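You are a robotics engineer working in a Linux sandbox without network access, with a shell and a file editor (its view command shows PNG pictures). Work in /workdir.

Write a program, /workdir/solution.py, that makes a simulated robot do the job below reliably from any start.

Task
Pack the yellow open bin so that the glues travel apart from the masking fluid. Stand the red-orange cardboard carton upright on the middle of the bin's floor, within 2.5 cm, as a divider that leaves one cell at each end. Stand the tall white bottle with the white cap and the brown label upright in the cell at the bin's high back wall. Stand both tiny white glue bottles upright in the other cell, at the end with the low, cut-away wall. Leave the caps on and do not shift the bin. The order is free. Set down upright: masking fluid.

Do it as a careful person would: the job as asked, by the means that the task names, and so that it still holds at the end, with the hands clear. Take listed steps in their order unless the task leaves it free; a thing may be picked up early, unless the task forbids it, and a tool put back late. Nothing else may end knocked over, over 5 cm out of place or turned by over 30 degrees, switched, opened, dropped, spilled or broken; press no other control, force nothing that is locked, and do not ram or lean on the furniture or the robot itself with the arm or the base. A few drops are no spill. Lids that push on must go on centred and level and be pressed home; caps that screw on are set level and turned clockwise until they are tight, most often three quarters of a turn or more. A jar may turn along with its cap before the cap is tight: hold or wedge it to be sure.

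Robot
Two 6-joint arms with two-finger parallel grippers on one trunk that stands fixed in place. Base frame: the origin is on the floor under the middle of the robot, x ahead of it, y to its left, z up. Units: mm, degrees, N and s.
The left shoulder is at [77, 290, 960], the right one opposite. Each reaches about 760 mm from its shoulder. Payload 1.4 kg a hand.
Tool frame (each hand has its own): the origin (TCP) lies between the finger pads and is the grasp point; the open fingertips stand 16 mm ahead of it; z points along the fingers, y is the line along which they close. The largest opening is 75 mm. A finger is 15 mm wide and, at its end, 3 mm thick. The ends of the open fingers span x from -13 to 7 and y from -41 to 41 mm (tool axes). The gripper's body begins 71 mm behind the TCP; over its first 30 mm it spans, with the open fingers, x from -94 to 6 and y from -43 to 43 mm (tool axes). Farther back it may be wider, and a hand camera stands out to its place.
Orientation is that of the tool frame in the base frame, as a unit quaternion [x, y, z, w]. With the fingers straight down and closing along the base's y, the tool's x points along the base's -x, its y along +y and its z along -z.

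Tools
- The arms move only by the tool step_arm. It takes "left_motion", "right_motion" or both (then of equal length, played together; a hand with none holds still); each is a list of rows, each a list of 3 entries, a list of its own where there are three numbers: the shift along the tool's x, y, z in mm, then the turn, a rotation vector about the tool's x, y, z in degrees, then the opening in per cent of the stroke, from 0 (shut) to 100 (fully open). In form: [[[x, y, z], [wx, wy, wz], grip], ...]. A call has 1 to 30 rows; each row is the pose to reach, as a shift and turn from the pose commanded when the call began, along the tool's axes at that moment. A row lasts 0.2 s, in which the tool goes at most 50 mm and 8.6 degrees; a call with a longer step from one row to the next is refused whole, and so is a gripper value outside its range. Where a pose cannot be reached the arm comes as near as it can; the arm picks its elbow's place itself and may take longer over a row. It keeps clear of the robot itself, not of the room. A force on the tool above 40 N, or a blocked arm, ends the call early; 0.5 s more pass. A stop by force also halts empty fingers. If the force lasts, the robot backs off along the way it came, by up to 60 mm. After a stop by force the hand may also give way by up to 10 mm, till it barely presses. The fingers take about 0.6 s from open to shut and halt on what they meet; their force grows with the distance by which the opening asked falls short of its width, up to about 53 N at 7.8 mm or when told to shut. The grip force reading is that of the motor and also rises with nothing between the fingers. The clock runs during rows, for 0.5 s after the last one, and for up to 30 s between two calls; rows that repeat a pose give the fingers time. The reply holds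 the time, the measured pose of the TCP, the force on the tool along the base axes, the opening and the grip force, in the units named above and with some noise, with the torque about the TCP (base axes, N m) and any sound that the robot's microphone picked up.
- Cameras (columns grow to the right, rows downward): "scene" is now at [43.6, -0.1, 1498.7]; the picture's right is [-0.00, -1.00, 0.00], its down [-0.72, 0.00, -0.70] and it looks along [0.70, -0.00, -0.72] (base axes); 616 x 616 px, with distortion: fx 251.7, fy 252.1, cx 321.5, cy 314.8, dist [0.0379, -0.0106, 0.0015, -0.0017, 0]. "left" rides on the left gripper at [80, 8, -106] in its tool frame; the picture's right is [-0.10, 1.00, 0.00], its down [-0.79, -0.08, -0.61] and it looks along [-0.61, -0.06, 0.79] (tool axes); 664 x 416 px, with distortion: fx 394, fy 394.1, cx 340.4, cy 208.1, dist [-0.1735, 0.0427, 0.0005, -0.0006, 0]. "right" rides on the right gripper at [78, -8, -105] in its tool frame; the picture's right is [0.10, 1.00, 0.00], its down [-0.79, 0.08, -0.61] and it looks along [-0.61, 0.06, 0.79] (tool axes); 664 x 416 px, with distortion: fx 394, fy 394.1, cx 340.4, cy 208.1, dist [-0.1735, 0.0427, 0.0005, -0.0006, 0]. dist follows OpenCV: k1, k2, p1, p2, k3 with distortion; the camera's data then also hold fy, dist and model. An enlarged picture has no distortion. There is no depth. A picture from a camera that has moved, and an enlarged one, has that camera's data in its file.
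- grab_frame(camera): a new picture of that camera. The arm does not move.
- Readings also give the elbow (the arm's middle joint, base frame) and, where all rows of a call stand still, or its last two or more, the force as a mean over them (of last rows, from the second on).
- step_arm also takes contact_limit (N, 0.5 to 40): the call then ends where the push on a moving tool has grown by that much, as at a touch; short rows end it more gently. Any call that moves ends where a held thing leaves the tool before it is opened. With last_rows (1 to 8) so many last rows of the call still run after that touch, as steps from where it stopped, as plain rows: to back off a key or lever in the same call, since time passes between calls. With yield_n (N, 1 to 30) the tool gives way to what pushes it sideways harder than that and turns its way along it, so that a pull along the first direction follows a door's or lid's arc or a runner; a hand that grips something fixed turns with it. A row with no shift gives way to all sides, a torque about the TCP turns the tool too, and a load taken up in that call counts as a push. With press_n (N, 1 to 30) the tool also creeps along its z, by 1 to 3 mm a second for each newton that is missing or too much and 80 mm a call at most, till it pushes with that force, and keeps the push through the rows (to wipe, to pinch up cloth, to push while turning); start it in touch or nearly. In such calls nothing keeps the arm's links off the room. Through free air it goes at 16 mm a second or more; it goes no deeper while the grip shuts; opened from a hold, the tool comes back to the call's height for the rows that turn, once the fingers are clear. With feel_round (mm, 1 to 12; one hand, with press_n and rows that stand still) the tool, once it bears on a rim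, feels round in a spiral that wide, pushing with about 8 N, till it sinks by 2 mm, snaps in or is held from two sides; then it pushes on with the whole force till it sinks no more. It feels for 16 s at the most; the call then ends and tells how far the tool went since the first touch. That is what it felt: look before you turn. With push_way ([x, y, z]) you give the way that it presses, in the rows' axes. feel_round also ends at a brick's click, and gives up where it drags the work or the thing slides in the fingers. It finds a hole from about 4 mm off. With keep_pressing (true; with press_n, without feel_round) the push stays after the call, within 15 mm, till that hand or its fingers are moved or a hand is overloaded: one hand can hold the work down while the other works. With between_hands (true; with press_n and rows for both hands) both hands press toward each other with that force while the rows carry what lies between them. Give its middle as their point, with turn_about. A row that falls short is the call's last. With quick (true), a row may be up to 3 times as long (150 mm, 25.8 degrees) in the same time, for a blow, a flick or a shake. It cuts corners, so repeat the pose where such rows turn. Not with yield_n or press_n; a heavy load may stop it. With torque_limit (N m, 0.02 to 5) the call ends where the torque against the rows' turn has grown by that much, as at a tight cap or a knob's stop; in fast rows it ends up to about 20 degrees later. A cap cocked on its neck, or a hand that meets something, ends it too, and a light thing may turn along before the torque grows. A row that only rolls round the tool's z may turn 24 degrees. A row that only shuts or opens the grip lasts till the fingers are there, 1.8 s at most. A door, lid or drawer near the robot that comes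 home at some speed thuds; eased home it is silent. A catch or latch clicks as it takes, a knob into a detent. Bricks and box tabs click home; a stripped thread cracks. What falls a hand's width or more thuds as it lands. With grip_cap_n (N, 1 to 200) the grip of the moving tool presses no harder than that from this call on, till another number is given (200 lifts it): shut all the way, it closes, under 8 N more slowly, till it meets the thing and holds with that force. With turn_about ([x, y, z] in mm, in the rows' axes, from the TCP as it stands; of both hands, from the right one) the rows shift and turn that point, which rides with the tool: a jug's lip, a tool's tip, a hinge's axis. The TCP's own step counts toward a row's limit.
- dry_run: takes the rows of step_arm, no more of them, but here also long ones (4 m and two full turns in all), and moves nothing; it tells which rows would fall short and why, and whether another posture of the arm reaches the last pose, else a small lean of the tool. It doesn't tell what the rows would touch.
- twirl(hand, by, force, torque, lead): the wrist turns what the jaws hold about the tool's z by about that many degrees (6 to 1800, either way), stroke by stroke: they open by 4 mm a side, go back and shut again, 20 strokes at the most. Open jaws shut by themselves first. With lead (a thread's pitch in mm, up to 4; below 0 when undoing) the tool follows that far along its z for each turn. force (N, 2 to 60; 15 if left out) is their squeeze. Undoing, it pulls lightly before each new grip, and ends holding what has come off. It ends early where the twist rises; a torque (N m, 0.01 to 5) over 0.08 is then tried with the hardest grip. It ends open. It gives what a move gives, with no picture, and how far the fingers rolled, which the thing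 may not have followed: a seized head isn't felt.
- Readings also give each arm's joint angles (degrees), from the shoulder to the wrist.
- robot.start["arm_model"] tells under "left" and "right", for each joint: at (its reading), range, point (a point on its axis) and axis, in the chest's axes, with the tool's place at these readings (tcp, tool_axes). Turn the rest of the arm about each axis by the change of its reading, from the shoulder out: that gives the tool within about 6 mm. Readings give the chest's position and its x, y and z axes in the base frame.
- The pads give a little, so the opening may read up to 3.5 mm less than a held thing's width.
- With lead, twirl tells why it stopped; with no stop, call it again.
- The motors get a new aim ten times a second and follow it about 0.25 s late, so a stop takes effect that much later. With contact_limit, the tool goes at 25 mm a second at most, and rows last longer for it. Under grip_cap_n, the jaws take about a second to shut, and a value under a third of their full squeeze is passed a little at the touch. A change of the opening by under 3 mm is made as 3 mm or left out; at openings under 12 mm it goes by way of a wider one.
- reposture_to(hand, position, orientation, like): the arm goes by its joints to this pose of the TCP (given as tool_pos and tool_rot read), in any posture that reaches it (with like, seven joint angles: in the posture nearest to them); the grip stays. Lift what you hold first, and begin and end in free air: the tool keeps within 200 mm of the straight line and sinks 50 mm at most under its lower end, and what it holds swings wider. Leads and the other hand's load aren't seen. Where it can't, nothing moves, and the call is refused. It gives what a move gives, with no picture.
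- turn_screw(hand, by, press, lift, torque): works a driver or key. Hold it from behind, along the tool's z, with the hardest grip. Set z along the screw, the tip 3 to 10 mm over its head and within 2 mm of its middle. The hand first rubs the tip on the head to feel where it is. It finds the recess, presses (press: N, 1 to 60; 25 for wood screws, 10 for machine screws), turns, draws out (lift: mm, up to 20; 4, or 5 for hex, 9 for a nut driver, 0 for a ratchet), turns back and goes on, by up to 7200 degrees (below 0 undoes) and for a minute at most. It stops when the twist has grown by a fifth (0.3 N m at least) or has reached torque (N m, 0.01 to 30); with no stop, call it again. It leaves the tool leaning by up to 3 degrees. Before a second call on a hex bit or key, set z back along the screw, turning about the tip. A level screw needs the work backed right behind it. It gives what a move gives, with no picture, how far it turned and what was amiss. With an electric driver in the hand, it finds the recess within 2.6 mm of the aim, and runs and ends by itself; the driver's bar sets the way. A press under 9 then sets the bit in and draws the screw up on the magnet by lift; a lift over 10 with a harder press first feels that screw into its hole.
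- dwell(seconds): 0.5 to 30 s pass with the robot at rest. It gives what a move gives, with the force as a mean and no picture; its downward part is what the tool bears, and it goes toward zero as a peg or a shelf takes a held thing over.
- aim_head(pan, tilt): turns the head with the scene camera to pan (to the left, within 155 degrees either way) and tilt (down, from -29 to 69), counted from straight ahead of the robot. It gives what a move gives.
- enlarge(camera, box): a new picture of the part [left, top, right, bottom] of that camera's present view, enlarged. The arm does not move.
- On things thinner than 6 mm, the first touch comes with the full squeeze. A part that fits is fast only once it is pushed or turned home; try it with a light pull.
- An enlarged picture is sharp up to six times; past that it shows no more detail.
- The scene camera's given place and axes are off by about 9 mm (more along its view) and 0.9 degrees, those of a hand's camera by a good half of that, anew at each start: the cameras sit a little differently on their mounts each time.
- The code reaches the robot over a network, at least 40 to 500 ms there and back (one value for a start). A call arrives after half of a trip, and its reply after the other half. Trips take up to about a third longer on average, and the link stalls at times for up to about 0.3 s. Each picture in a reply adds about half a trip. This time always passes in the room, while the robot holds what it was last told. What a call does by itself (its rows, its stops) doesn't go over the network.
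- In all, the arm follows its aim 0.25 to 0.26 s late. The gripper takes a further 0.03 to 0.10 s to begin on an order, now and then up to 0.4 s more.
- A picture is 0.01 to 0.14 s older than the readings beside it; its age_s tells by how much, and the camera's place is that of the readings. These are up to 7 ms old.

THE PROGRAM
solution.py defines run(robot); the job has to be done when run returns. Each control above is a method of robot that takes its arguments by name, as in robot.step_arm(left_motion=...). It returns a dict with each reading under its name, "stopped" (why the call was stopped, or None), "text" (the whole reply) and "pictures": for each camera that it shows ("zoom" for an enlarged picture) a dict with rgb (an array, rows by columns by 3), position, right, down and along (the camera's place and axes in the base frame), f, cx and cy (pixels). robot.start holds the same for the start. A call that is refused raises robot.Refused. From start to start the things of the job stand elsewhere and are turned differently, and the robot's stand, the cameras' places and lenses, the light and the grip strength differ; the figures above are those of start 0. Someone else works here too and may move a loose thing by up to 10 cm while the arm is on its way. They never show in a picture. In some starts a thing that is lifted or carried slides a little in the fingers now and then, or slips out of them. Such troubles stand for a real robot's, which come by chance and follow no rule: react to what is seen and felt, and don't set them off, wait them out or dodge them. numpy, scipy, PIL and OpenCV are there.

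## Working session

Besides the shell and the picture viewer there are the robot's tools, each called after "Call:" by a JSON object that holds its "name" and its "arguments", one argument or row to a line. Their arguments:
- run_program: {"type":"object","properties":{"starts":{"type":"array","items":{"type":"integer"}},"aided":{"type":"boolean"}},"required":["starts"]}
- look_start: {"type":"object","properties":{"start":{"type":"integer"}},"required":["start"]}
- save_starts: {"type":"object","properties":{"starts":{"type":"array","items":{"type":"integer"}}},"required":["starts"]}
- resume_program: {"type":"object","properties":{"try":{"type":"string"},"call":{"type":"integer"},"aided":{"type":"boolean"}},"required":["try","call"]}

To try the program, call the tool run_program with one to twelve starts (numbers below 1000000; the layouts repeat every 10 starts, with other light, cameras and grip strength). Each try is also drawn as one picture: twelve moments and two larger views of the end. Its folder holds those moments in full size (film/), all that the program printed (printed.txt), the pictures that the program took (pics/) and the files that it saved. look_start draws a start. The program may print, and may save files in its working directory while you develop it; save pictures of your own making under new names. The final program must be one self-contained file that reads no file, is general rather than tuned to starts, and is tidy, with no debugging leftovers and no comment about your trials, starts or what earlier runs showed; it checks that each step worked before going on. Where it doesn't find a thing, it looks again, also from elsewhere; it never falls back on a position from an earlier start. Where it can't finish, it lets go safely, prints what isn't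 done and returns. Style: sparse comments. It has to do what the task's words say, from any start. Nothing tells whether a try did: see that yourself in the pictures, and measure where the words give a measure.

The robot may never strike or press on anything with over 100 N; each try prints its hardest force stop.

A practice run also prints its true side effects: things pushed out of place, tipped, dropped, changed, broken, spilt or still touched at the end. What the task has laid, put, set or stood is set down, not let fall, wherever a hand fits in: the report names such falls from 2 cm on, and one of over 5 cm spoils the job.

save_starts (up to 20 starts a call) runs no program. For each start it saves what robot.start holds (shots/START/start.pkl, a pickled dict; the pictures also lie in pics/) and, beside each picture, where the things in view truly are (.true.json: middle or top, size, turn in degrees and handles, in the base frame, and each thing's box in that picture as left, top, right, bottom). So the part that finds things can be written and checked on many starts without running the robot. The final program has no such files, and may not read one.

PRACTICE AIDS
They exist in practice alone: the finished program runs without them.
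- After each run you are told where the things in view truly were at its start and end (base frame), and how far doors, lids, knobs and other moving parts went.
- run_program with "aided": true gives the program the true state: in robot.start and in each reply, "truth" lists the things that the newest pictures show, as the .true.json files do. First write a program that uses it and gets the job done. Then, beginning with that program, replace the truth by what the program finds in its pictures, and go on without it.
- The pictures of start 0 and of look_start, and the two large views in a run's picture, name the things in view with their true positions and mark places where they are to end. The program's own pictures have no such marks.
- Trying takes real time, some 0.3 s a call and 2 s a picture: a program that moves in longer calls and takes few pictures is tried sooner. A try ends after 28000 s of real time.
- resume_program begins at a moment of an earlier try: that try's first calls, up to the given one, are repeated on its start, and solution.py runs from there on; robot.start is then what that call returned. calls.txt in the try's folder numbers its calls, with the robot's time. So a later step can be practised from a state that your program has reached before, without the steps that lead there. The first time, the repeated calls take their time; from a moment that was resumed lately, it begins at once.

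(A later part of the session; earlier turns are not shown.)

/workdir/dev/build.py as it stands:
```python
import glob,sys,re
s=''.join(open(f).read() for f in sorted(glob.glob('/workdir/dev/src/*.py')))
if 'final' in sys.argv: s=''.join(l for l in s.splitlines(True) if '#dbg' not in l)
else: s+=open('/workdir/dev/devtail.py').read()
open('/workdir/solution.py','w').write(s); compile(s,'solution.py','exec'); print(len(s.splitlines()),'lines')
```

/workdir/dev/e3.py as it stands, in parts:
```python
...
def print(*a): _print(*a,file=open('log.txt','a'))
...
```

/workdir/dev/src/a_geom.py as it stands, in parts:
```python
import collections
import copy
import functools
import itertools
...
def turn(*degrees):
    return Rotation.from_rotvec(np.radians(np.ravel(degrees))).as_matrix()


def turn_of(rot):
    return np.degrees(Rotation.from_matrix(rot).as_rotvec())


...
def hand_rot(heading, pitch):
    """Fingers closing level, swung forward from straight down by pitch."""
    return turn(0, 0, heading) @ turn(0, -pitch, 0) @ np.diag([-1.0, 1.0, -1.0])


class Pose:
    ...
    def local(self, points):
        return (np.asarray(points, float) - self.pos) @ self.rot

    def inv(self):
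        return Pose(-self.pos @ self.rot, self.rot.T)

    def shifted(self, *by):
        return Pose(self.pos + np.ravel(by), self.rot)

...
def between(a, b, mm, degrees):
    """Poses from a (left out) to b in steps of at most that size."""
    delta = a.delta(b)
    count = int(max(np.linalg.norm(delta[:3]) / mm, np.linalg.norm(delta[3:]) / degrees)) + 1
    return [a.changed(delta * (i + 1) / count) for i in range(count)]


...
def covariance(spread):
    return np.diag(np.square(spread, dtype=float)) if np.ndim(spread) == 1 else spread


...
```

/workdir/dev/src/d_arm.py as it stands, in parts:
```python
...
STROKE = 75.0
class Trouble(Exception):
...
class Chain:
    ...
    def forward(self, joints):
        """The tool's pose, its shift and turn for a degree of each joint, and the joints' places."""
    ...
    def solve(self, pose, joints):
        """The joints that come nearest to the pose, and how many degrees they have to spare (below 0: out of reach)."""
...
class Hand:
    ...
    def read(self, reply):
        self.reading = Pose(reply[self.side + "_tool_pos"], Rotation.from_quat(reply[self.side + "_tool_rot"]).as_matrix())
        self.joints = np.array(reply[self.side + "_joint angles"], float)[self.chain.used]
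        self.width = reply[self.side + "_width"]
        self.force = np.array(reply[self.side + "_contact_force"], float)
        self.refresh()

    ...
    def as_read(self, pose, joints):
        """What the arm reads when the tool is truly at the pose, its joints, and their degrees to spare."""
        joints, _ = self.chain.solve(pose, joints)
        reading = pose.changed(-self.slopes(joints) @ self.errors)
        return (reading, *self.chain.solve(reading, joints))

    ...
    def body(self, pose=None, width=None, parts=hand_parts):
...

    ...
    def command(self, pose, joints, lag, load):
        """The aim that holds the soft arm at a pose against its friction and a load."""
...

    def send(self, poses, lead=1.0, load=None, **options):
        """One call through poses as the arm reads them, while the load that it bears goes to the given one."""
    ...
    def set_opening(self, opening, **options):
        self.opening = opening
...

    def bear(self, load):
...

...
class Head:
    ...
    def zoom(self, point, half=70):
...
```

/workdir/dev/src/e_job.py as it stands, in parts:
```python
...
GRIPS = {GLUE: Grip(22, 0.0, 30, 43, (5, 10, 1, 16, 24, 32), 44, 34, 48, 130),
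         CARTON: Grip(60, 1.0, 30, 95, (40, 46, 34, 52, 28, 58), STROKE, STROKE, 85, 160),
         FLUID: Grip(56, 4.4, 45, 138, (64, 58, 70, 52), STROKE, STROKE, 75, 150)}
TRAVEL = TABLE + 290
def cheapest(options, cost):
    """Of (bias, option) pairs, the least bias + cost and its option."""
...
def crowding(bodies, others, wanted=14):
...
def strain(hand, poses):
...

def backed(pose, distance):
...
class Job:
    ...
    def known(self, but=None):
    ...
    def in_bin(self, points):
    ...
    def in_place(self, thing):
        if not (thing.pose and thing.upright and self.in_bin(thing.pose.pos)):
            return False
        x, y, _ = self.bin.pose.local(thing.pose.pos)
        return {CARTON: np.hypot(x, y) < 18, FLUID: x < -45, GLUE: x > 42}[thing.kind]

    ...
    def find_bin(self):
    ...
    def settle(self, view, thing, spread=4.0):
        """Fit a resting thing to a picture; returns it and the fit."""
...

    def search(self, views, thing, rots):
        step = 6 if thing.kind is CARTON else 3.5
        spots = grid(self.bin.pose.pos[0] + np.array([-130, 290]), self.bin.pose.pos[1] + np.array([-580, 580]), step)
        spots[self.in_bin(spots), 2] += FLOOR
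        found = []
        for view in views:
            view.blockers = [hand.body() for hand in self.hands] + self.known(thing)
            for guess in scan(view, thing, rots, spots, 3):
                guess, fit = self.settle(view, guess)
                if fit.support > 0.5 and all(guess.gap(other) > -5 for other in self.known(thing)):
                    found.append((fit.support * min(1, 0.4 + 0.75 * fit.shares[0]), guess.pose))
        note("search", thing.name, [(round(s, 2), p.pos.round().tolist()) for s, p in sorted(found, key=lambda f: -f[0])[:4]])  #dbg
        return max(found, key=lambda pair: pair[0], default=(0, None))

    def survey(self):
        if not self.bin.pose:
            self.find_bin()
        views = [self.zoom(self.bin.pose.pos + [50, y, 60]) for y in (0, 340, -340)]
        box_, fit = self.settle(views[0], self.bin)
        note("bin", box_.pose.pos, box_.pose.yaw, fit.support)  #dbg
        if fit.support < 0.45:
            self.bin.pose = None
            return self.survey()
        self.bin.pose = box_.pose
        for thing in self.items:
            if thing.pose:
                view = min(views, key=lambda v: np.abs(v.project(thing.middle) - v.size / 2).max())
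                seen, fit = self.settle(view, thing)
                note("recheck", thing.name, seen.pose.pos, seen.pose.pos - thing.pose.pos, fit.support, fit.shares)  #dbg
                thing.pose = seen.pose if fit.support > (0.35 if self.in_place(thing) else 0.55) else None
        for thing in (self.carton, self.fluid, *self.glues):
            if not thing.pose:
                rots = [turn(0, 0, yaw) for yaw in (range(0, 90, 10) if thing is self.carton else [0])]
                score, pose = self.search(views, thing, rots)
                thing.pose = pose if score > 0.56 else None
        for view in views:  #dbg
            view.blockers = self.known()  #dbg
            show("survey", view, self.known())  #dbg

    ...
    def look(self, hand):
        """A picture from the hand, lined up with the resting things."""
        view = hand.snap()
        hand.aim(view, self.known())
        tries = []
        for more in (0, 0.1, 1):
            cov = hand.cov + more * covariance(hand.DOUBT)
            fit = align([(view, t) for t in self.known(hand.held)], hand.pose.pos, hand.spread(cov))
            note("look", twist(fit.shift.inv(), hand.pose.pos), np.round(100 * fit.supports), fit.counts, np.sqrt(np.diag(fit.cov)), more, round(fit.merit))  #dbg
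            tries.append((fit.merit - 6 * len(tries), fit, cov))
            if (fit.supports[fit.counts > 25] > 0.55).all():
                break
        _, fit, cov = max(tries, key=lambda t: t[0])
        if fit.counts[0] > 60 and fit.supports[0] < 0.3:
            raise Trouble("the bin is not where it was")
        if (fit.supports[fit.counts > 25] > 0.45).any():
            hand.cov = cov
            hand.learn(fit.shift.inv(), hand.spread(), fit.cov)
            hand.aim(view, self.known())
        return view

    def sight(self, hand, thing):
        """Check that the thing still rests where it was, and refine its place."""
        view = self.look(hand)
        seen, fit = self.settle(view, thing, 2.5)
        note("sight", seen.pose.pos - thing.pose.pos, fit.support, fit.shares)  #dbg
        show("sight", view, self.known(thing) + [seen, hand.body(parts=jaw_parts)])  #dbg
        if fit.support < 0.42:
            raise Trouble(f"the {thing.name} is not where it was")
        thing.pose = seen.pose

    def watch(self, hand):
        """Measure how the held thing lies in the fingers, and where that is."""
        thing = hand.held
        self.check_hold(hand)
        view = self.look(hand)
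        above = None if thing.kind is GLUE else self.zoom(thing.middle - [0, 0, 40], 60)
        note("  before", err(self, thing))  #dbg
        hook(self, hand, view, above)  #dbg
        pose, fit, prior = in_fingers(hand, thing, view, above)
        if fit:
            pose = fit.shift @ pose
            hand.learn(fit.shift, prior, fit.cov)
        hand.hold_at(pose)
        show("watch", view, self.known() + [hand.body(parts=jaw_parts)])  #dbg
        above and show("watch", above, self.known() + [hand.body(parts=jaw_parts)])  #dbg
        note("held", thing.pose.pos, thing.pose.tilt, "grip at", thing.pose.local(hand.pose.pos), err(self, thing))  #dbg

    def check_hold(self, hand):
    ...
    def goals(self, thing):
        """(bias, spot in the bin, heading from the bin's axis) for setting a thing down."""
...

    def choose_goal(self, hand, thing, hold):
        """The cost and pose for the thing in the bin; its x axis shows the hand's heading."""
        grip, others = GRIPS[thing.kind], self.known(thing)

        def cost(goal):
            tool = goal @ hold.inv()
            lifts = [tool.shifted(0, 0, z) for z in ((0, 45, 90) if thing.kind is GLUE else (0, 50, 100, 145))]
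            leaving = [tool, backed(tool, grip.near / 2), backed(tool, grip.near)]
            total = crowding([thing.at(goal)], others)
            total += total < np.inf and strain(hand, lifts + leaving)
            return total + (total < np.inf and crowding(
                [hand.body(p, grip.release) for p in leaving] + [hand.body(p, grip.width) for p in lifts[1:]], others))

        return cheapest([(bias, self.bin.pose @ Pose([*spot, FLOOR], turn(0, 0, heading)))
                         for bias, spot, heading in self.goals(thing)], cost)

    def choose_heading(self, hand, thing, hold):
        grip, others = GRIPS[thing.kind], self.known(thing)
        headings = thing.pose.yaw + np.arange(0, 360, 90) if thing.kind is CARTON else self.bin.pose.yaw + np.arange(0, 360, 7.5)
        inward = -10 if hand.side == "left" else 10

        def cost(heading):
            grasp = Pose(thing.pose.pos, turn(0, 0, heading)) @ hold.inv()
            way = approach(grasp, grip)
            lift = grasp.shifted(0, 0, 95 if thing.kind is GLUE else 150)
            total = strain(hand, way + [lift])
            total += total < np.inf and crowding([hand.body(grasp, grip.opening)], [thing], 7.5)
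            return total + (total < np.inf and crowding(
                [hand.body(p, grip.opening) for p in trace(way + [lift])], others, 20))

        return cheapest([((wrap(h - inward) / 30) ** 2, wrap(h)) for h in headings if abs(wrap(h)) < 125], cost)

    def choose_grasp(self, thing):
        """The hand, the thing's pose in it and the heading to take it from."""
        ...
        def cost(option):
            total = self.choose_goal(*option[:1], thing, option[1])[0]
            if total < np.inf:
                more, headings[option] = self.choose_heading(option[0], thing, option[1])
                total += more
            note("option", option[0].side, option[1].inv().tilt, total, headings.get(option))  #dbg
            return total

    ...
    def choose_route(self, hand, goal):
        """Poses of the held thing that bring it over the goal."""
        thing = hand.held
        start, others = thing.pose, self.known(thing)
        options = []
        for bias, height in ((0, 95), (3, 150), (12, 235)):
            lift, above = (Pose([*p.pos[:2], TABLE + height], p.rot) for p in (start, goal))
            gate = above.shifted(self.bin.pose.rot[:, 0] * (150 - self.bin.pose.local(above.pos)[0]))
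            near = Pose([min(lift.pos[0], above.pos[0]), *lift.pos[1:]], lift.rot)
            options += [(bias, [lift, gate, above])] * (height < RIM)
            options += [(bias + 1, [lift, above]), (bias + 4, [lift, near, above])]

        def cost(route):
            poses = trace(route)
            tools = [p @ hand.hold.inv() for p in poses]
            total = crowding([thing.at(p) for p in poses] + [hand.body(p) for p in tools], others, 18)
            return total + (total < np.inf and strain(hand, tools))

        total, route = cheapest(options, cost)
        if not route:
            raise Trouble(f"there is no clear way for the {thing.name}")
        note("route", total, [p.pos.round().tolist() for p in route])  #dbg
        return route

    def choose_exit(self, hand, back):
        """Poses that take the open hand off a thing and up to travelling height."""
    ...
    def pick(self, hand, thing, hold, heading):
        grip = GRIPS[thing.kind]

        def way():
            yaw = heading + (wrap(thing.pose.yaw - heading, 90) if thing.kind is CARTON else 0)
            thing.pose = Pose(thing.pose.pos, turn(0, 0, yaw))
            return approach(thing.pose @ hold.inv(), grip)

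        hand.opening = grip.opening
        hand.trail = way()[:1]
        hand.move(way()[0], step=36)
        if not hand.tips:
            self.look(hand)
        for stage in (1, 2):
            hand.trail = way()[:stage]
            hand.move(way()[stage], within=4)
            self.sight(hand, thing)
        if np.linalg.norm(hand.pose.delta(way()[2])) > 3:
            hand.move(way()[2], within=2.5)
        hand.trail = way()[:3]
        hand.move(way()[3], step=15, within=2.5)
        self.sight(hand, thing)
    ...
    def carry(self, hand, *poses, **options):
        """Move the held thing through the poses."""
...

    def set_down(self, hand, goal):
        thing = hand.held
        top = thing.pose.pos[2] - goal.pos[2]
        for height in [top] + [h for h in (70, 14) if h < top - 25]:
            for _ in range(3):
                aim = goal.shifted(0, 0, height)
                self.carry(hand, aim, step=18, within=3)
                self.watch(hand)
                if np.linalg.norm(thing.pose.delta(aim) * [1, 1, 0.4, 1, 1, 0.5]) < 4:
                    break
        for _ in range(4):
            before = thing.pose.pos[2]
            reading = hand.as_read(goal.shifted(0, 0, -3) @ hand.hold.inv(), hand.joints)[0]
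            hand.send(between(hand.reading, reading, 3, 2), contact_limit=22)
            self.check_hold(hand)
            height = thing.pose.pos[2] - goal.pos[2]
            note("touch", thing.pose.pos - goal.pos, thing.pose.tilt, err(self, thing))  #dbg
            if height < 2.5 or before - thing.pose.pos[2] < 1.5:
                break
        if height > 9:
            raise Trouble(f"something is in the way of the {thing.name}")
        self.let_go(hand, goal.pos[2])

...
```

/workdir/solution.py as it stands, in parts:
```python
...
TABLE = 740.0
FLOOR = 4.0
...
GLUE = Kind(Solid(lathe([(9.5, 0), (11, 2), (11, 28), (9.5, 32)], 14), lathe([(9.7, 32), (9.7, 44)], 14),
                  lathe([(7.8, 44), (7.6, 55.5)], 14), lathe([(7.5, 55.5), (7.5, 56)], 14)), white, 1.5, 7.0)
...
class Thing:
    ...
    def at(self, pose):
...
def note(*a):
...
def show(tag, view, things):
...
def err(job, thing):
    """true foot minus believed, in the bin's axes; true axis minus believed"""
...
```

```bash
cd /workdir/dev; cat src/d_arm.py; cat devtail.py; cat rp.sh errs.sh slides.py
```

```text
# ---------------------------------------------------------------- robot

STROKE = 75.0


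class Trouble(Exception):
    pass


class Chain:
    """The kinematics of one arm."""

    def __init__(self, start, side):
        model = start["arm_model"][side]
        chest = Pose(start["chest position"], np.array(start["chest axes"], float).T)
        low, high = np.array(model["range"], float).T
        self.used = high > low
        self.low, self.high, self.zero = low[self.used], high[self.used], np.array(model["at"], float)[self.used]
        self.points = chest(model["point"])[self.used]
        self.axes = unit(np.array(model["axis"], float)[self.used] @ chest.rot.T)
        self.tool = chest @ Pose(model["tcp"], Rotation.from_matrix(np.array(model["tool_axes"], float).T).as_matrix())

    def forward(self, joints):
        """The tool's pose, its shift and turn for a degree of each joint, and the joints' places."""
        rots = Rotation.from_rotvec(self.axes * np.radians(joints - self.zero)[:, None]).as_matrix()
        link, points, axes = Pose(), [], []
        for point, axis, rot in zip(self.points, self.axes, rots):
            points.append(link(point))
            axes.append(link.rot @ axis)
            link = link @ Pose(point - rot @ point, rot)
        tool, points, axes = link @ self.tool, np.array(points), np.array(axes)
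        return tool, np.c_[np.radians(np.cross(axes, tool.pos - points)), axes].T, points

    def solve(self, pose, joints):
        """The joints that come nearest to the pose, and how many degrees they have to spare (below 0: out of reach)."""
        weights = np.array([1, 1, 1, 3.5, 3.5, 3.5])
        for _ in range(30):
            tool, slopes, _ = self.forward(joints)
            miss, slopes = weights * tool.delta(pose), weights[:, None] * slopes
            if np.linalg.norm(miss) < 0.3:
                return joints, min((joints - self.low).min(), (self.high - joints).min())
            step = np.linalg.solve(slopes.T @ slopes + 0.02 * np.eye(6), slopes.T @ miss)
            joints = np.clip(joints + step * min(1, 25 / np.abs(step).max()), self.low, self.high)
        return joints, -np.linalg.norm(miss)


class Hand:
    """An arm that learns from its camera how far its readings are off.

    errors holds an offset for each joint, then a shift and turn of the whole arm.
    """

    DOUBT = [0.5, 0.6, 0.4, 2.3, 1.7, 2.3, 8, 8, 5, 0.5, 0.5, 0.7]
    FRICTION = np.array([0.18, 0.7, 0.4, 0.2, 0.3, 0.28])
    COMPLIANCE = np.array([0.72, 0.72, 0.72, 5.7, 5.7, 5.7])  # degrees per N m
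    DRIFT = [0.05, 0.08, 0.08, 0.25, 0.2, 0.35, 0.9, 0.9, 0.9, 0.1, 0.1, 0.1]

    def __init__(self, robot, side):
        self.robot, self.side = robot, side
        self.chain = Chain(robot.start, side)
        self.errors, self.cov = np.zeros(12), covariance(self.DOUBT)
        self.opening, self.lag, self.load = STROKE, np.zeros(6), 0.0
        self.held = self.hold = None
        self.read(robot.start)
        self.camera = self.reading.inv() @ View(robot.start["pictures"][side]).pose
        self.mount, self.tips = Pose(), []
        self.trail = []

    def read(self, reply):
        self.reading = Pose(reply[self.side + "_tool_pos"], Rotation.from_quat(reply[self.side + "_tool_rot"]).as_matrix())
        self.joints = np.array(reply[self.side + "_joint angles"], float)[self.chain.used]
        self.width = reply[self.side + "_width"]
        self.force = np.array(reply[self.side + "_contact_force"], float)
        self.refresh()

    def refresh(self):
        self.pose = self.reading.changed(self.slopes(self.joints) @ self.errors)
        if self.held:
            self.held.pose = self.pose @ self.hold

    def hold_at(self, pose):
        self.hold = self.pose.inv() @ pose
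        self.refresh()

    def slopes(self, joints):
        return np.c_[self.chain.forward(joints)[1], np.eye(6)]

    def as_read(self, pose, joints):
        """What the arm reads when the tool is truly at the pose, its joints, and their degrees to spare."""
        joints, _ = self.chain.solve(pose, joints)
        reading = pose.changed(-self.slopes(joints) @ self.errors)
        return (reading, *self.chain.solve(reading, joints))

    def spare(self, poses):
        joints, least = self.chain.zero, np.inf
        for pose in poses:
            _, joints, spare = self.as_read(pose, joints)
            least = min(least, spare)
            if least < 0:
                break
        return least

    def body(self, pose=None, width=None, parts=hand_parts):
        kind = hand_kind(parts, round(self.width if width is None else width))
        return Thing(self.side, kind, pose or self.pose)

    def sag(self, joints, load):
        return self.COMPLIANCE * load * np.degrees(self.chain.forward(joints)[1][2]) / 1000

    def command(self, pose, joints, lag, load):
        """The aim that holds the soft arm at a pose against its friction and a load."""
        return self.chain.forward(joints + lag + self.sag(joints, load))[0] @ self.chain.forward(joints)[0].inv() @ pose

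    def send(self, poses, lead=1.0, load=None, **options):
        """One call through poses as the arm reads them, while the load that it bears goes to the given one."""
        start, joints, lag = self.reading, self.joints, self.lag
        origin = self.command(start, joints, lag, self.load)
        rows = []
        for pose, self.load in zip(poses, np.linspace(self.load, self.load if load is None else load, len(poses) + 1)[1:]):
            before, (joints, _) = joints, self.chain.solve(pose, joints)
            lag = lead * np.clip(lag + 2.5 * (joints - before), -self.FRICTION, self.FRICTION)
            aim = self.command(pose, joints, lag, self.load)
            rows.append([origin.local(aim.pos).tolist(), turn_of(origin.rot.T @ aim.rot).tolist(),
                         100 * self.opening / STROKE])
        reply = self.robot.step_arm(**{self.side + "_motion": rows}, **options)
        self.read(reply)
        miss = self.command(self.reading, self.joints, 0, self.load).delta(aim)
        lag = np.linalg.lstsq(self.chain.forward(self.joints)[1], miss, rcond=1e-3)[0]
        self.lag = np.clip(lag, -self.FRICTION, self.FRICTION) * (not reply["stopped"])
        delta = start.delta(self.reading)
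        self.cov += covariance(self.DRIFT) * min(1.5, 0.1 + np.linalg.norm(delta * [1, 1, 1, 3, 3, 3]) / 100)
        note(self.side, len(rows), "to", self.pose.pos, "miss", poses[-1].delta(self.reading), "F", self.force, "w", self.width, reply["stopped"], reply["clock"])  #dbg
        return reply["stopped"]

    def move(self, *poses, step=28.0, within=None):
        """Go through the poses; with within, correct until the tool is that near the last."""
        for _ in range(4):
            rows, joints = [self.reading], self.joints
            for pose in poses:
                reading, joints, _ = self.as_read(pose, joints)
                rows += between(rows[-1], reading, step, min(5.5, step / 4.5))
            rows[-1:] = between(rows[-2], rows[-1], step / 2, step / 9)
            for first in range(1, len(rows), 30):
                stopped = self.send(rows[first:first + 30])
                if stopped:
                    raise Trouble(f"the {self.side} arm was stopped: {stopped}")
            poses = poses[-1:]
            miss = np.linalg.norm(self.pose.delta(poses[0]) * [1, 1, 1, 1.5, 1.5, 1.5])
            if within is None or miss < within:
                break
        if miss > 40 or within and miss > within + 6:
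            raise Trouble(f"the {self.side} arm fell short of its aim")

    def set_opening(self, opening, **options):
        self.opening = opening
        self.send([self.reading] * 2, lead=0, **options)

    def bear(self, load):
        self.send([self.reading] * (2 + int(abs(load - self.load))), lead=0, load=load)

    def snap(self):
        view = View(self.robot.grab_frame(camera=self.side)["pictures"][self.side])
        self.reading = view.pose @ self.camera.inv()
        self.refresh()
        if not self.held and len(self.tips) < 5:
            self.find_mount(view)
        return view

    def find_mount(self, view):
        """Where the camera sits on the hand, from the fingertips in its pictures."""
        view = copy.copy(view)
        view.pose, view.edge_maps = self.camera, {}
        view.blockers = [Thing("roots", Kind(Solid(*finger_parts(self.width, FINGER[2:]))), Pose())]
        self.tips.append((view, Thing("tips", Kind(Solid(*finger_parts(self.width, FINGER[:3])), dark, 1.5), Pose())))
        fit = align(self.tips, np.zeros(3), [4.5, 4.5, 4.5, 0.3, 0.3, 0.3])
        change = np.linalg.norm(fit.shift.inv().pos - self.mount.pos)
        self.cov[6:9, 6:9] += change ** 2 * np.eye(3)
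        self.mount = fit.shift.inv()
        note("mount", self.mount.pos, fit.supports)  #dbg

    def aim(self, view, things):
        view.pose = self.pose @ self.mount @ self.camera
        view.blockers = [self.body(parts=jaw_parts), *things]

    def spread(self, cov=None):
        slopes = self.slopes(self.joints)
        return slopes @ (self.cov if cov is None else cov) @ slopes.T

    def learn(self, shift, prior, posterior):
        """Take in a fit that shifted the tool; its prior may hold more doubt than the arm's own."""
        gain = self.cov @ self.slopes(self.joints).T @ np.linalg.inv(prior)
        self.errors += gain @ twist(shift, self.pose.pos)
        self.cov -= gain @ (prior - posterior) @ gain.T
        self.cov += 0.2 * covariance(self.DRIFT)
        self.refresh()


class Head:
    """The scene camera; correction brings what it sees to the table's level."""

    def __init__(self, robot):
        self.robot = robot
        self.correction = Pose()
        robot.aim_head(pan=0, tilt=55)
        self.whole = View(robot.grab_frame(camera="scene")["pictures"]["scene"])

    def zoom(self, point, half=70):
        middle = self.whole.project(self.correction.local(point))
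        middle = np.clip(np.rint(middle), half, self.whole.size - 1 - half).astype(int)
        area = [*(middle - half).tolist(), *(middle + half).tolist()]
        view = View(self.robot.enlarge(camera="scene", box=area)["pictures"]["zoom"])
        view.pose = self.correction @ view.pose
        return view


import pickle as _pk, time as _tm, traceback as _tb
np.set_printoptions(precision=1, suppress=True, linewidth=250)
_LOG = None
def note(*a):
    print(*[round(float(x), 2) if isinstance(x, (float, np.floating)) else (x.round(2).tolist() if isinstance(x, np.ndarray) and x.size and np.abs(x).max() <= 1 else x) for x in a], file=_LOG, flush=True)
def show(tag, view, things):
    im = np.ascontiguousarray(np.clip(view.rgb[:, :, ::-1], 0, 255).astype(np.uint8))
    for t in things:
        p, _ = view.outline(t)
        if len(p):
            for u, s in zip(view.project(p), view.shows(p, t.name)):
                if s: cv2.circle(im, (int(round(u[0])), int(round(u[1]))), 1, (255, 100, 0) if t.name in ('left', 'right') else (0, 220, 0), -1)
    show.n += 1
    cv2.putText(im, f'{show.n} {tag}', (5, 25), 0, 0.9, (255, 0, 255), 2)
    cv2.imwrite(f'dbg_{show.n:03d}.jpg', im)
    note('PIC', show.n)
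show.n = 0
_TRUTH = {}
def _see(out):
    t = out.get('truth') or []
    t = t.get('things', []) if isinstance(t, dict) else t
    _TRUTH['now'] = [x for x in t if 'centre' in x]
    for x in _TRUTH['now']:
        if x['name'] == 'parts bin' and 'yaw' in x: _TRUTH['bin'] = Pose(x['centre'][:2] + [740], turn(0, 0, x['yaw'] - 90))
def err(job, thing):
    """true foot minus believed, in the bin's axes; true axis minus believed"""
    if 'bin' not in _TRUTH or not thing.pose: return ''
    name, mid, top = {CARTON: ('putty carton', 62, 0), FLUID: ('masking fluid bottle', 102, 190), GLUE: ('glue bottle', 22, 44)}[thing.kind]
    B, b = _TRUTH['bin'], job.bin.pose
    c = [x for x in _TRUTH['now'] if x['name'] == name]
    if not c: return 'no truth'
    me = b.local(thing.pose([0, 0, mid]))
    x = min(c, key=lambda x: np.linalg.norm(B.local(x['centre']) - me)); p = B.local(x['centre'])
    lids = [B.local(l['centre']) - p for l in _TRUTH['now'] if l['name'] == 'lid' and np.linalg.norm(B.local(l['centre']) - p) < top - mid + 5]
    ax = np.degrees(unit(lids[0]) - b.rot.T @ thing.pose.rot[:, 2])[:2].round(1).tolist() if lids else ''
    return f"TRUE mid {p.round().tolist()} tilt {x.get('tilt')} err {(p - me).round(1).tolist()} ax {ax}"
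class _Rec:
    def __init__(self, robot):
        self.r = robot; self.start = robot.start; self.Refused = robot.Refused; self.f = open('rec.pkl', 'wb'); _pk.dump(robot.start, self.f); _see(robot.start)
    def __getattr__(self, name):
        def call(**kw):
            out = getattr(self.r, name)(**kw); _pk.dump((name, kw, out), self.f); self.f.flush(); _see(out); return out
        return call
_run = run
def run(robot):
    global _LOG
    _LOG = open('log.txt', 'w'); t = _tm.process_time()
    try: _run(_Rec(robot))
    except Exception: _tb.print_exc(); _tb.print_exc(file=_LOG)
    note('cpu', _tm.process_time() - t)
def hook(*a): pass
#!/bin/bash
# replay several runs (2 at a time) with the current solution; logs in /tmp/rp_RUN
printf '%s\n' "$@" | OMP_NUM_THREADS=1 xargs -P2 -I{} python replay.py {}
#!/bin/bash
# worst held errors in replay logs
python - "$@" <<'P'
import re,sys,numpy as np
R=[]
for f in sys.argv[1:]:
    for n,l in enumerate(open(f)):
        m=re.match(r'held.*grip at \[(.*?)\].*err \[(.*?)\] ax ?\[?(.*?)\]?$',l.strip())
        if m:
            g=float(m[1].split()[-1].strip(',')); e=np.array(m[2].split(','),float); ax=np.array(m[3].split(','),float) if m[3] else np.zeros(2)
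            R.append(('G' if g<70 else 'C' if g<128 else 'F',f.split('/')[-2],n+1,e,ax))
for k in 'GCF':
    E=np.array([r[3] for r in R if r[0]==k]); A=np.array([r[4] for r in R if r[0]==k])
    if len(E): print(k,len(E),'mean',E.mean(0).round(1),'sd',E.std(0).round(1),'ax',A.std(0).round(1))
for r in R:
    if np.abs(r[3]).max()>5.5 or r[0]=='F' and np.abs(r[4]).max()>2.2: print(*r)
P
from lib import *
for run in sys.argv[1:]:
    st,calls=load_rec(run); held={}; last={}
    pos={}
    for i,(n,kw,o) in enumerate(calls):
        T=o.get('truth') or []; T=T.get('things',[]) if isinstance(T,dict) else T
        for t in T:
            if t['name'] in('putty carton','masking fluid bottle','parts bin') and 'foot_top_z' in t or t['name']=='parts bin' and 'centre' in t:
                c=np.array(t['centre']); k=t['name']
                if k in pos and not any(held.get(s)==k for s in held) and np.linalg.norm(c-pos[k])>8: print(run,i,'MOVED',k,pos[k],c,t.get('tilt'))
                pos[k]=c
        if n!='step_arm': continue
        side='left' if 'left_motion' in kw else 'right'; w=o[side+'_width']
        P=Pose(o[side+'_tool_pos'],Rotation.from_quat(o[side+'_tool_rot']).as_matrix())
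        if 'grip_cap_n' in kw: held[side]='glue bottle' if w<30 else 'putty carton' if w>57 else 'masking fluid bottle'; last[side]=None
        elif kw[side+'_motion'][-1][2]>0: held[side]=None
        if o['stopped']: print(run,i,o['stopped'][:90],'z',P.pos[2])
        if held.get(side):
            c=[t for t in T if t['name']==held[side] and 'centre' in t]
            if not c: continue
            t=min(c,key=lambda t:np.linalg.norm(t['centre']-P.pos)); p=P.local(t['centre'])
            if last[side] is not None and (np.linalg.norm(p-last[side][0])>5 or abs(t['tilt']-last[side][1])>3):
                print(run,i,held[side],'rows',len(kw[side+'_motion']),'shift(world)',(P.rot@(p-last[side][0])).round(),'tool',(p-last[side][0]).round(),'tilt',last[side][1],t['tilt'],'foot',t['foot_top_z'][0]-740,'w',w)
            last[side]=(p,t['tilt'])
```

```bash
cd /workdir/dev; cp -r src src_v1; python - <<'P'
import re
s=open('src/d_arm.py').read()
old=s[s.index("    def send(self"):s.index("    def set_opening")]
new='''    def send(self, poses, lead=1.0, load=None, **options):
        """One call through poses as the arm reads them, while the load that it bears goes to the given one."""
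        start, joints, lag = self.reading, self.joints, self.lag
        aims = [self.command(start, joints, lag, self.load)]
        for pose, self.load in zip(poses, np.linspace(self.load, self.load if load is None else load, len(poses) + 1)[1:]):
            before, (joints, _) = joints, self.chain.solve(pose, joints)
            lag = lead * np.clip(lag + 2.5 * (joints - before), -self.FRICTION, self.FRICTION)
            aims += between(aims[-1], self.command(pose, joints, lag, self.load), 48, 8.2)
        rows = [[aims[0].local(aim.pos).tolist(), turn_of(aims[0].rot.T @ aim.rot).tolist(), 100 * self.opening / STROKE]
                for aim in aims[1:]]
        try:
            reply = self.robot.step_arm(**{self.side + "_motion": rows}, **options)
        except self.robot.Refused as refusal:
            raise Trouble(f"a move was refused: {refusal}")
        self.read(reply)
        miss = self.command(self.reading, self.joints, 0, self.load).delta(aims[-1])
        self.lag = np.linalg.lstsq(self.chain.forward(self.joints)[1], miss, rcond=1e-3)[0] * (not reply["stopped"])
        if "contact_limit" not in options:
            # In free air, what goes beyond friction is a steady offset, which the next call makes up for.
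            self.lag = np.clip(self.lag, -self.FRICTION, self.FRICTION)
        delta = start.delta(self.reading)
        self.cov += covariance(self.DRIFT) * min(1.5, 0.1 + np.linalg.norm(delta * [1, 1, 1, 3, 3, 3]) / 100)
        note(self.side, len(rows), "to", self.pose.pos, "miss", poses[-1].delta(self.reading), "F", self.force, "w", self.width, reply["stopped"], reply["clock"])  #dbg
        return reply["stopped"]

    def move(self, *poses, step=28.0, within=None):
        """Go through the poses; with within, correct until the tool is that near the last."""
        for _ in range(4):
            rows, joints = [self.reading], self.joints
            for pose in poses:
                reading, joints, _ = self.as_read(pose, joints)
                rows += between(rows[-1], reading, step, min(5.5, step / 4.5))
            rows[-1:] = between(rows[-2], rows[-1], step / 2, step / 9)
            for first in range(1, len(rows), 26):
                stopped = self.send(rows[first:first + 26])
                if stopped:
                    raise Trouble(f"the {self.side} arm was stopped: {stopped}")
            poses = poses[-1:]
            miss = np.linalg.norm(self.pose.delta(poses[0]) * [1, 1, 1, 1.5, 1.5, 1.5])
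            if within is None or miss < within:
                break
        if miss > 40 or within and miss > within + 6:
            raise Trouble(f"the {self.side} arm fell short of its aim")

    def press_toward(self, pose):
        """Creep toward a pose, by 60 mm at most, until something resists."""
        self.send(between(self.reading, self.as_read(pose, self.joints)[0], 3, 2)[:20], contact_limit=22)

'''
s=s.replace(old,new)
open('src/d_arm.py','w').write(s)

s=open('src/e_job.py').read()
old=s[s.index("    def choose_goal(self"):s.index("    def choose_heading")]
new='''    def goal_cost(self, hand, thing, hold, goal):
        grip, others = GRIPS[thing.kind], self.known(thing)
        tool = goal @ hold.inv()
        lifts = [tool.shifted(0, 0, z) for z in ((0, 45, 90) if thing.kind is GLUE else (0, 50, 100, 145))]
        leaving = [tool, backed(tool, grip.near / 2), backed(tool, grip.near)]
        total = crowding([thing.at(goal)], others)
        total += total < np.inf and strain(hand, lifts + leaving)
        return total + (total < np.inf and crowding(
            [hand.body(p, grip.release) for p in leaving] + [hand.body(p, grip.width) for p in lifts[1:]], others))

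    def choose_goal(self, hand, thing, hold):
        """The cost and pose for the thing in the bin; its x axis shows the hand's heading."""
        return cheapest([(bias, self.bin.pose @ Pose([*spot, FLOOR], turn(0, 0, heading)))
                         for bias, spot, heading in self.goals(thing)], functools.partial(self.goal_cost, hand, thing, hold))

'''
s=s.replace(old,new)
s=s.replace('''            total = self.choose_goal(*option[:1], thing, option[1])[0]
            if total < np.inf:
                more, headings[option] = self.choose_heading(option[0], thing, option[1])
                total += more
            note("option", option[0].side, option[1].inv().tilt, total, headings.get(option))  #dbg
''','''            hand, hold = option
            total = self.choose_goal(hand, thing, hold)[0]
            if total < np.inf:
                more, headings[option] = self.choose_heading(hand, thing, hold)
                total += more
            note("option", hand.side, hold.inv().tilt, total, headings.get(option))  #dbg
''')
s=s.replace("for bias, height in ((0, 95), (3, 150), (12, 235)):","for bias, height in ((0, 95), (3, 175), (7, 150), (14, 235)):")
s=s.replace('''        hand.opening = grip.opening
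        hand.trail = way()[:1]
        hand.move(way()[0], step=36)
        if not hand.tips:
            self.look(hand)
''','''        hand.opening = grip.opening
        if not hand.tips:
            self.look_from(hand, (self.bin.pose.pos[1] + thing.pose.pos[1]) / 2)
        hand.trail = way()[:1]
        hand.move(way()[0], step=36)
''')
s=s.replace('''    def sight(self, hand, thing):''','''    def look_from(self, hand, y):
        hand.trail = [Pose([self.bin.pose.pos[0] - 170, y, TRAVEL], hand_rot(0, 8))]
        hand.move(hand.trail[0], step=36)
        view = self.look(hand)
        show("from", view, self.known() + [hand.body(parts=jaw_parts)])  #dbg
        return view

    def sight(self, hand, thing):''')
s=s.replace('''        if fit.counts[0] > 60 and fit.supports[0] < 0.3:
            raise Trouble("the bin is not where it was")
''','''        if fit.counts[0] > 60 and fit.supports[0] < 0.3 and not self.still_there(self.bin):
            raise Trouble("the bin is not where it was")
''')
s=s.replace('''    def search(self, views''','''    def still_there(self, thing):
        seen, fit = self.settle(self.zoom(thing.middle), thing)
        note("still there", thing.name, seen.pose.pos - thing.pose.pos, fit.support, fit.shares)  #dbg
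        return fit.support > 0.35 and np.linalg.norm(seen.middle - thing.middle) < 6

    def search(self, views''')
old=s[s.index("    def set_down(self"):]
new='''    def hover(self, hand, aim, low=False):
        """Bring the held thing to the aim by what the cameras show; it rises before it moves sideways."""
        thing = hand.held
        for _ in range(4):
            rise = aim.pos[2] - thing.pose.pos[2]
            if rise > 7:
                self.carry(hand, thing.pose.shifted(0, 0, rise), step=20, within=6)
            self.carry(hand, aim, step=18, within=None if low else 3)
            self.watch(hand)
            miss = thing.pose.delta(aim) * [1, 1, 0.4, 1, 1, 0.5]
            miss[2] *= not low or miss[2] < 0
            if np.linalg.norm(miss) < 4:
                return

    def convey(self, hand, goal):
        """Take the held thing over the goal."""
        thing = hand.held
        for _ in range(3):
            lift, *rest = self.choose_route(hand, goal)
            self.carry(hand, lift, step=22, within=8)
            self.watch(hand)
            if np.linalg.norm(thing.pose.delta(lift)) < 12:
                break
        self.carry(hand, *rest, step=25)
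        self.watch(hand)

    def touch_down(self, hand, goal):
        """Lower the held thing until it bears; returns how far over the goal that seems to be."""
        thing = hand.held
        for _ in range(8):
            before = thing.pose.pos[2]
            hand.press_toward(goal.shifted(0, 0, -3) @ hand.hold.inv())
            self.check_hold(hand)
            note("touch", thing.pose.pos - goal.pos, thing.pose.tilt, err(self, thing))  #dbg
            if thing.pose.pos[2] - goal.pos[2] < 2.5 or before - thing.pose.pos[2] < 1.5:
                break
        return thing.pose.pos[2] - goal.pos[2]

    def set_down(self, hand, goal):
        thing = hand.held
        top = thing.pose.pos[2] - goal.pos[2]
        for height in [top] + [h for h in (70, 14) if h < top - 25]:
            if height < top and self.goal_cost(hand, thing, hand.hold, goal) == np.inf:
                raise Trouble(f"the {thing.name} has slid too far in the fingers")
            aim = goal.shifted(0, 0, height)
            if np.linalg.norm(thing.pose.delta(aim)) > 3:
                self.hover(hand, aim, height < 30)
        if self.touch_down(hand, goal) > 7:
            self.watch(hand)
            if self.touch_down(hand, goal) > 9:
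                raise Trouble(f"something is in the way of the {thing.name}")
        self.let_go(hand, goal.pos[2])

    def let_go(self, hand, level):
        thing = hand.held
        grip = GRIPS[thing.kind]
        hand.bear(0)
        note("down", thing.pose.pos, thing.pose.tilt, err(self, thing))  #dbg
        thing.pose = Pose([*thing.pose.pos[:2], level], turn(0, 0, thing.pose.yaw))
        hand.held = None
        hand.set_opening(grip.release)
        hand.trail = self.choose_exit(hand, grip.near)[::-1]

    def put_back(self, hand, origin):
        """Stand the held thing where it came from, by touch."""
        thing = hand.held
        with reported():
            if np.linalg.norm((thing.pose.pos - origin.pos)[:2]) > 12:
                lift, *rest = self.choose_route(hand, origin)
                self.carry(hand, lift, step=20, within=8)
                self.carry(hand, *rest, step=20)
            self.carry(hand, origin.shifted(0, 0, 40), step=18, within=4)
        if hand.held:
            level = TABLE + FLOOR * self.in_bin(thing.pose.pos)
            with reported():
                self.touch_down(hand, Pose([*thing.pose.pos[:2], level], thing.pose.rot))
                self.let_go(hand, level)

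    def withdraw(self, hand):
        parked = Pose([280, 420 if hand.side == "left" else -420, TABLE + 360], hand_rot(0, 30))
        hand.trail.insert(0, parked)
        while hand.trail:
            with reported():
                hand.move(hand.trail.pop(), step=20 if len(hand.trail) > 2 else 36)

    def deliver(self, hand):
        thing, goal = hand.held, None
        self.carry(hand, thing.pose.shifted(0, 0, 35), step=15)
        self.watch(hand)
        for _ in range(2):
            if goal and self.goal_cost(hand, thing, hand.hold, goal) < np.inf:
                break
            goal = self.choose_goal(hand, thing, hand.hold)[1]
            if not goal:
                raise Trouble(f"there is no room for the {thing.name}")
            note("goal", self.bin.pose.local(goal.pos), goal.yaw)  #dbg
            self.convey(hand, goal)
        self.set_down(hand, goal)

    def transfer(self, thing):
        hand, hold, heading = self.choose_grasp(thing)
        level = thing.pose.pos[2]
        with reported():
            self.pick(hand, thing, hold, heading)
            origin = Pose([*thing.pose.pos[:2], level], turn(0, 0, thing.pose.yaw))
            self.deliver(hand)
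        if hand.held:
            self.put_back(hand, origin)
        if hand.opening < GRIPS[thing.kind].release:
            hand.set_opening(GRIPS[thing.kind].opening)
            hand.trail = self.choose_exit(hand, GRIPS[thing.kind].near)[::-1]
        self.withdraw(hand)

    def pack(self):
        for hand in self.hands:
            hand.trail = [Pose([hand.pose.pos[0] - 20, hand.pose.pos[1], TRAVEL + 10], hand_rot(0, 20))]
            self.withdraw(hand)
        attempts = collections.Counter()
        while True:
            self.survey()
            glues = sorted(self.glues, key=lambda t: np.linalg.norm(t.middle - self.bin.middle) if t.pose else np.inf)
            left = [t for t in (*glues, self.carton, self.fluid) if not self.in_place(t) and attempts[t] < 4]
            if not left:
                return
            thing = left[0]
            attempts[thing] += 1
            with reported():
                if not thing.pose:
                    raise Trouble(f"the {thing.name} was not found")
                self.transfer(thing)


def run(robot):
    job = Job(robot)
    with reported():
        job.pack()
    left = [t.name for t in job.items if not job.in_place(t)]
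    print("not done: " + ", ".join(left) if left else "the bin is packed")
'''
s=s.replace(old,new)
s=s.replace("if not (thing.pose and thing.upright and self.in_bin(thing.pose.pos)):","if not (self.bin.pose and thing.pose and thing.upright and self.in_bin(thing.pose.pos)):")
s=s.replace('''        self.check_hold(hand)
        if grip.weight:
            hand.bear(grip.weight)
''','''        self.check_hold(hand)
''')
s=s.replace('''        thing, goal = hand.held, None
''','''        thing, goal = hand.held, None
        if GRIPS[thing.kind].weight:
            hand.bear(GRIPS[thing.kind].weight)
''')
old=s[s.index("    def survey(self):"):s.index("        for thing in self.items:\n            if thing.pose:")]
new='''    def overview(self):
        """The head's pictures of the table, once the bin's place is confirmed."""
        for _ in range(3):
            if not self.bin.pose:
                self.find_bin()
            views = [self.zoom(self.bin.pose.pos + [50, y, 60]) for y in (0, 340, -340)]
            seen, fit = self.settle(views[0], self.bin)
            note("bin", seen.pose.pos, seen.pose.yaw, fit.support)  #dbg
            self.bin.pose = seen.pose if fit.support > 0.45 else None
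            if self.bin.pose:
                return views
        raise Trouble("the bin was not found")

    def survey(self):
        views = self.overview()
'''
s=s.replace(old,new)
open('src/e_job.py','w').write(s)

s=open('src/d_arm.py').read()
s=s.replace('''class Chain:''','''@contextlib.contextmanager
def reported():
    try:
        yield
    except Trouble as trouble:
        print(trouble)
        note("TROUBLE", trouble)  #dbg


class Chain:''')
open('src/d_arm.py','w').write(s)
s=open('src/a_geom.py').read()
s=s.replace("import collections\n","import collections\nimport contextlib\n")
open('src/a_geom.py','w').write(s)
P
python build.py; python -c "
import ast;ast.parse(open('/workdir/solution.py').read())"; cat t14.py; ls /workdir/runs | tail -20; df -h /workdir | tail -1
```

```text
1341 lines
from lib import *
import time
class R: pass
for st in map(int,sys.argv[1:]):
    r=R(); r.start=pickle.load(open(f'../shots/{st}/start.pkl','rb'))
    j=Job(r); TT=true_things(st)
    j.bin.pose,j.carton.pose,j.fluid.pose=[t.pose for t in TT[:3]]
    for g,t in zip(j.glues,sorted(TT[3:],key=lambda t:t.pose.pos[1])): g.pose=t.pose
    for th in j.items:
        t0=time.time()
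        try:
            h,hold,hd=j.choose_grasp(th); c1=j.choose_heading(h,th,hold)[0]; c,goal=j.choose_goal(h,th,hold)
            th.pose=Pose(th.pose.pos,turn(0,0,hd)); h.held,h.hold,h.width=th,hold,GRIPS[th.kind].width
            rt=j.choose_route(h,goal); h.held=None
            print(st,th.name,h.side,'pitch',round(180-hold.inv().tilt),'hd',round(hd),'c',round(c1,1),round(c,1),j.bin.pose.local(goal.pos)[:2],round(goal.yaw),len(rt),rt[0].pos[2],round(time.time()-t0,1))
            th.pose=goal
        except Trouble as e: print(st,e)
006_start0
007_start0
008_start0
009_start0
009_start1
009_start2
010_start10
010_start3
010_start4
010_start5
010_start6
010_start7
010_start8
010_start9
011_start11
011_start3
011_start4
011_start7
011_start8
011_start9
/dev/vda        252G  3.8G   78G   5% /
```

```bash
cd /workdir/dev; sed -i 's/^class R: pass/class R: pass/' t14.py; (python t14.py 0 1 2 3 4 & python t14.py 5 6 7 8 9; wait) 2>&1 | grep -v -e '^option' -e '^route' | sort -s -n -k1,1
```

```text
0 first glue left pitch 5 hd 8 c 4.3 0.4 [85. 12.] -90 3 835.0 2.0
0 second glue left pitch 5 hd -8 c 0.0 1.1 [54. -9.] -90 3 835.0 0.6
0 carton right pitch 40 hd -17 c 0.8 2.6 [4. 0.] 0 2 915.0 0.3
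0 masking fluid right pitch 64 hd 22 c 1.7 1.4 [-65.5  -0. ] 75 2 915.0 1.0
1 first glue left pitch 5 hd 8 c 4.3 0.4 [85. 12.] -90 3 835.0 2.0
1 second glue left pitch 5 hd -8 c 0.0 1.1 [54. -9.] -90 3 835.0 0.6
1 carton right pitch 40 hd 63 c 3.1 2.6 [4. 0.] 0 2 915.0 0.4
1 masking fluid right pitch 64 hd 8 c 0.0 1.4 [-65.5  -0. ] 75 2 915.0 0.2
2 first glue left pitch 5 hd 8 c 4.3 0.4 [85. 12.] -90 3 835.0 2.1
2 second glue left pitch 5 hd -8 c 0.0 -0.6 [ 54. -14.] -90 3 835.0 0.1
2 carton right pitch 40 hd -29 c 1.7 2.6 [4. 0.] 0 2 915.0 0.3
2 masking fluid right pitch 64 hd 30 c 2.2 1.4 [-65.5  -0. ] 75 2 915.0 1.1
3 first glue left pitch 5 hd 90 c 14.0 0.4 [85. 12.] -90 3 835.0 4.3
3 second glue left pitch 5 hd -8 c 0.0 -0.6 [ 54. -14.] -90 3 835.0 0.1
3 carton right pitch 40 hd 17 c 0.1 2.6 [ 4. -0.] 0 2 915.0 0.3
3 masking fluid right pitch 64 hd 22 c 0.3 1.4 [-65.5   0. ] 75 2 915.0 0.6
4 first glue left pitch 5 hd 8 c 4.3 0.4 [85. 12.] -90 3 835.0 2.5
4 second glue left pitch 5 hd -8 c 0.0 -0.6 [ 54. -14.] -90 3 835.0 0.1
4 carton right pitch 40 hd -15 c 0.7 2.6 [4. 0.] 0 3 915.0 0.4
4 masking fluid right pitch 64 hd 22 c 1.9 1.4 [-65.5  -0. ] 75 2 915.0 1.1
5 first glue left pitch 5 hd 10 c 2.8 0.4 [85. 12.] -88 3 835.0 1.4
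5 second glue left pitch 10 hd -13 c 0.0 -0.4 [54. -9.] -88 3 835.0 0.6
5 carton right pitch 40 hd -1 c 0.1 2.6 [4. 0.] 2 2 915.0 0.2
5 masking fluid right pitch 64 hd 10 c 0.0 1.5 [-65.5   0. ] 77 2 915.0 0.2
6 first glue left pitch 5 hd 8 c 4.3 0.4 [85. 12.] -90 3 835.0 2.3
6 second glue left pitch 5 hd -8 c 0.0 -0.6 [ 54. -14.] -90 3 835.0 0.1
6 carton right pitch 40 hd -4 c 0.2 2.6 [4. 0.] 0 2 915.0 0.2
6 masking fluid right pitch 64 hd 60 c 2.8 1.4 [-65.5  -0. ] 75 2 915.0 1.3
7 first glue left pitch 5 hd 8 c 4.3 0.4 [85. 12.] -90 3 835.0 2.3
7 second glue left pitch 5 hd -8 c 0.0 1.0 [54. -9.] -90 3 835.0 0.6
7 carton right pitch 40 hd 20 c 0.1 2.6 [4. 0.] 0 2 915.0 0.2
7 masking fluid right pitch 64 hd 0 c 1.6 1.4 [-65.5  -0. ] 75 2 915.0 1.0
8 first glue left pitch 5 hd 8 c 4.3 0.4 [85. 12.] -90 3 835.0 2.1
8 second glue left pitch 5 hd -8 c 0.0 -0.6 [ 54. -14.] -90 3 835.0 0.1
8 carton right pitch 40 hd 20 c 0.1 2.6 [4. 0.] 0 2 915.0 0.2
8 masking fluid right pitch 64 hd 8 c 0.0 1.4 [-65.5  -0. ] 75 2 915.0 0.2
9 first glue left pitch 5 hd 12 c 3.9 0.4 [85. 12.] -86 3 835.0 1.6
9 second glue left pitch 5 hd -11 c 0.0 -0.6 [ 54. -14.] -86 3 835.0 0.1
9 carton right pitch 46 hd 8 c 0.6 2.6 [ 4. -0.] 4 3 915.0 0.5
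9 masking fluid right pitch 64 hd 12 c 0.0 1.5 [-65.5  -0. ] 79 2 915.0 0.3
```

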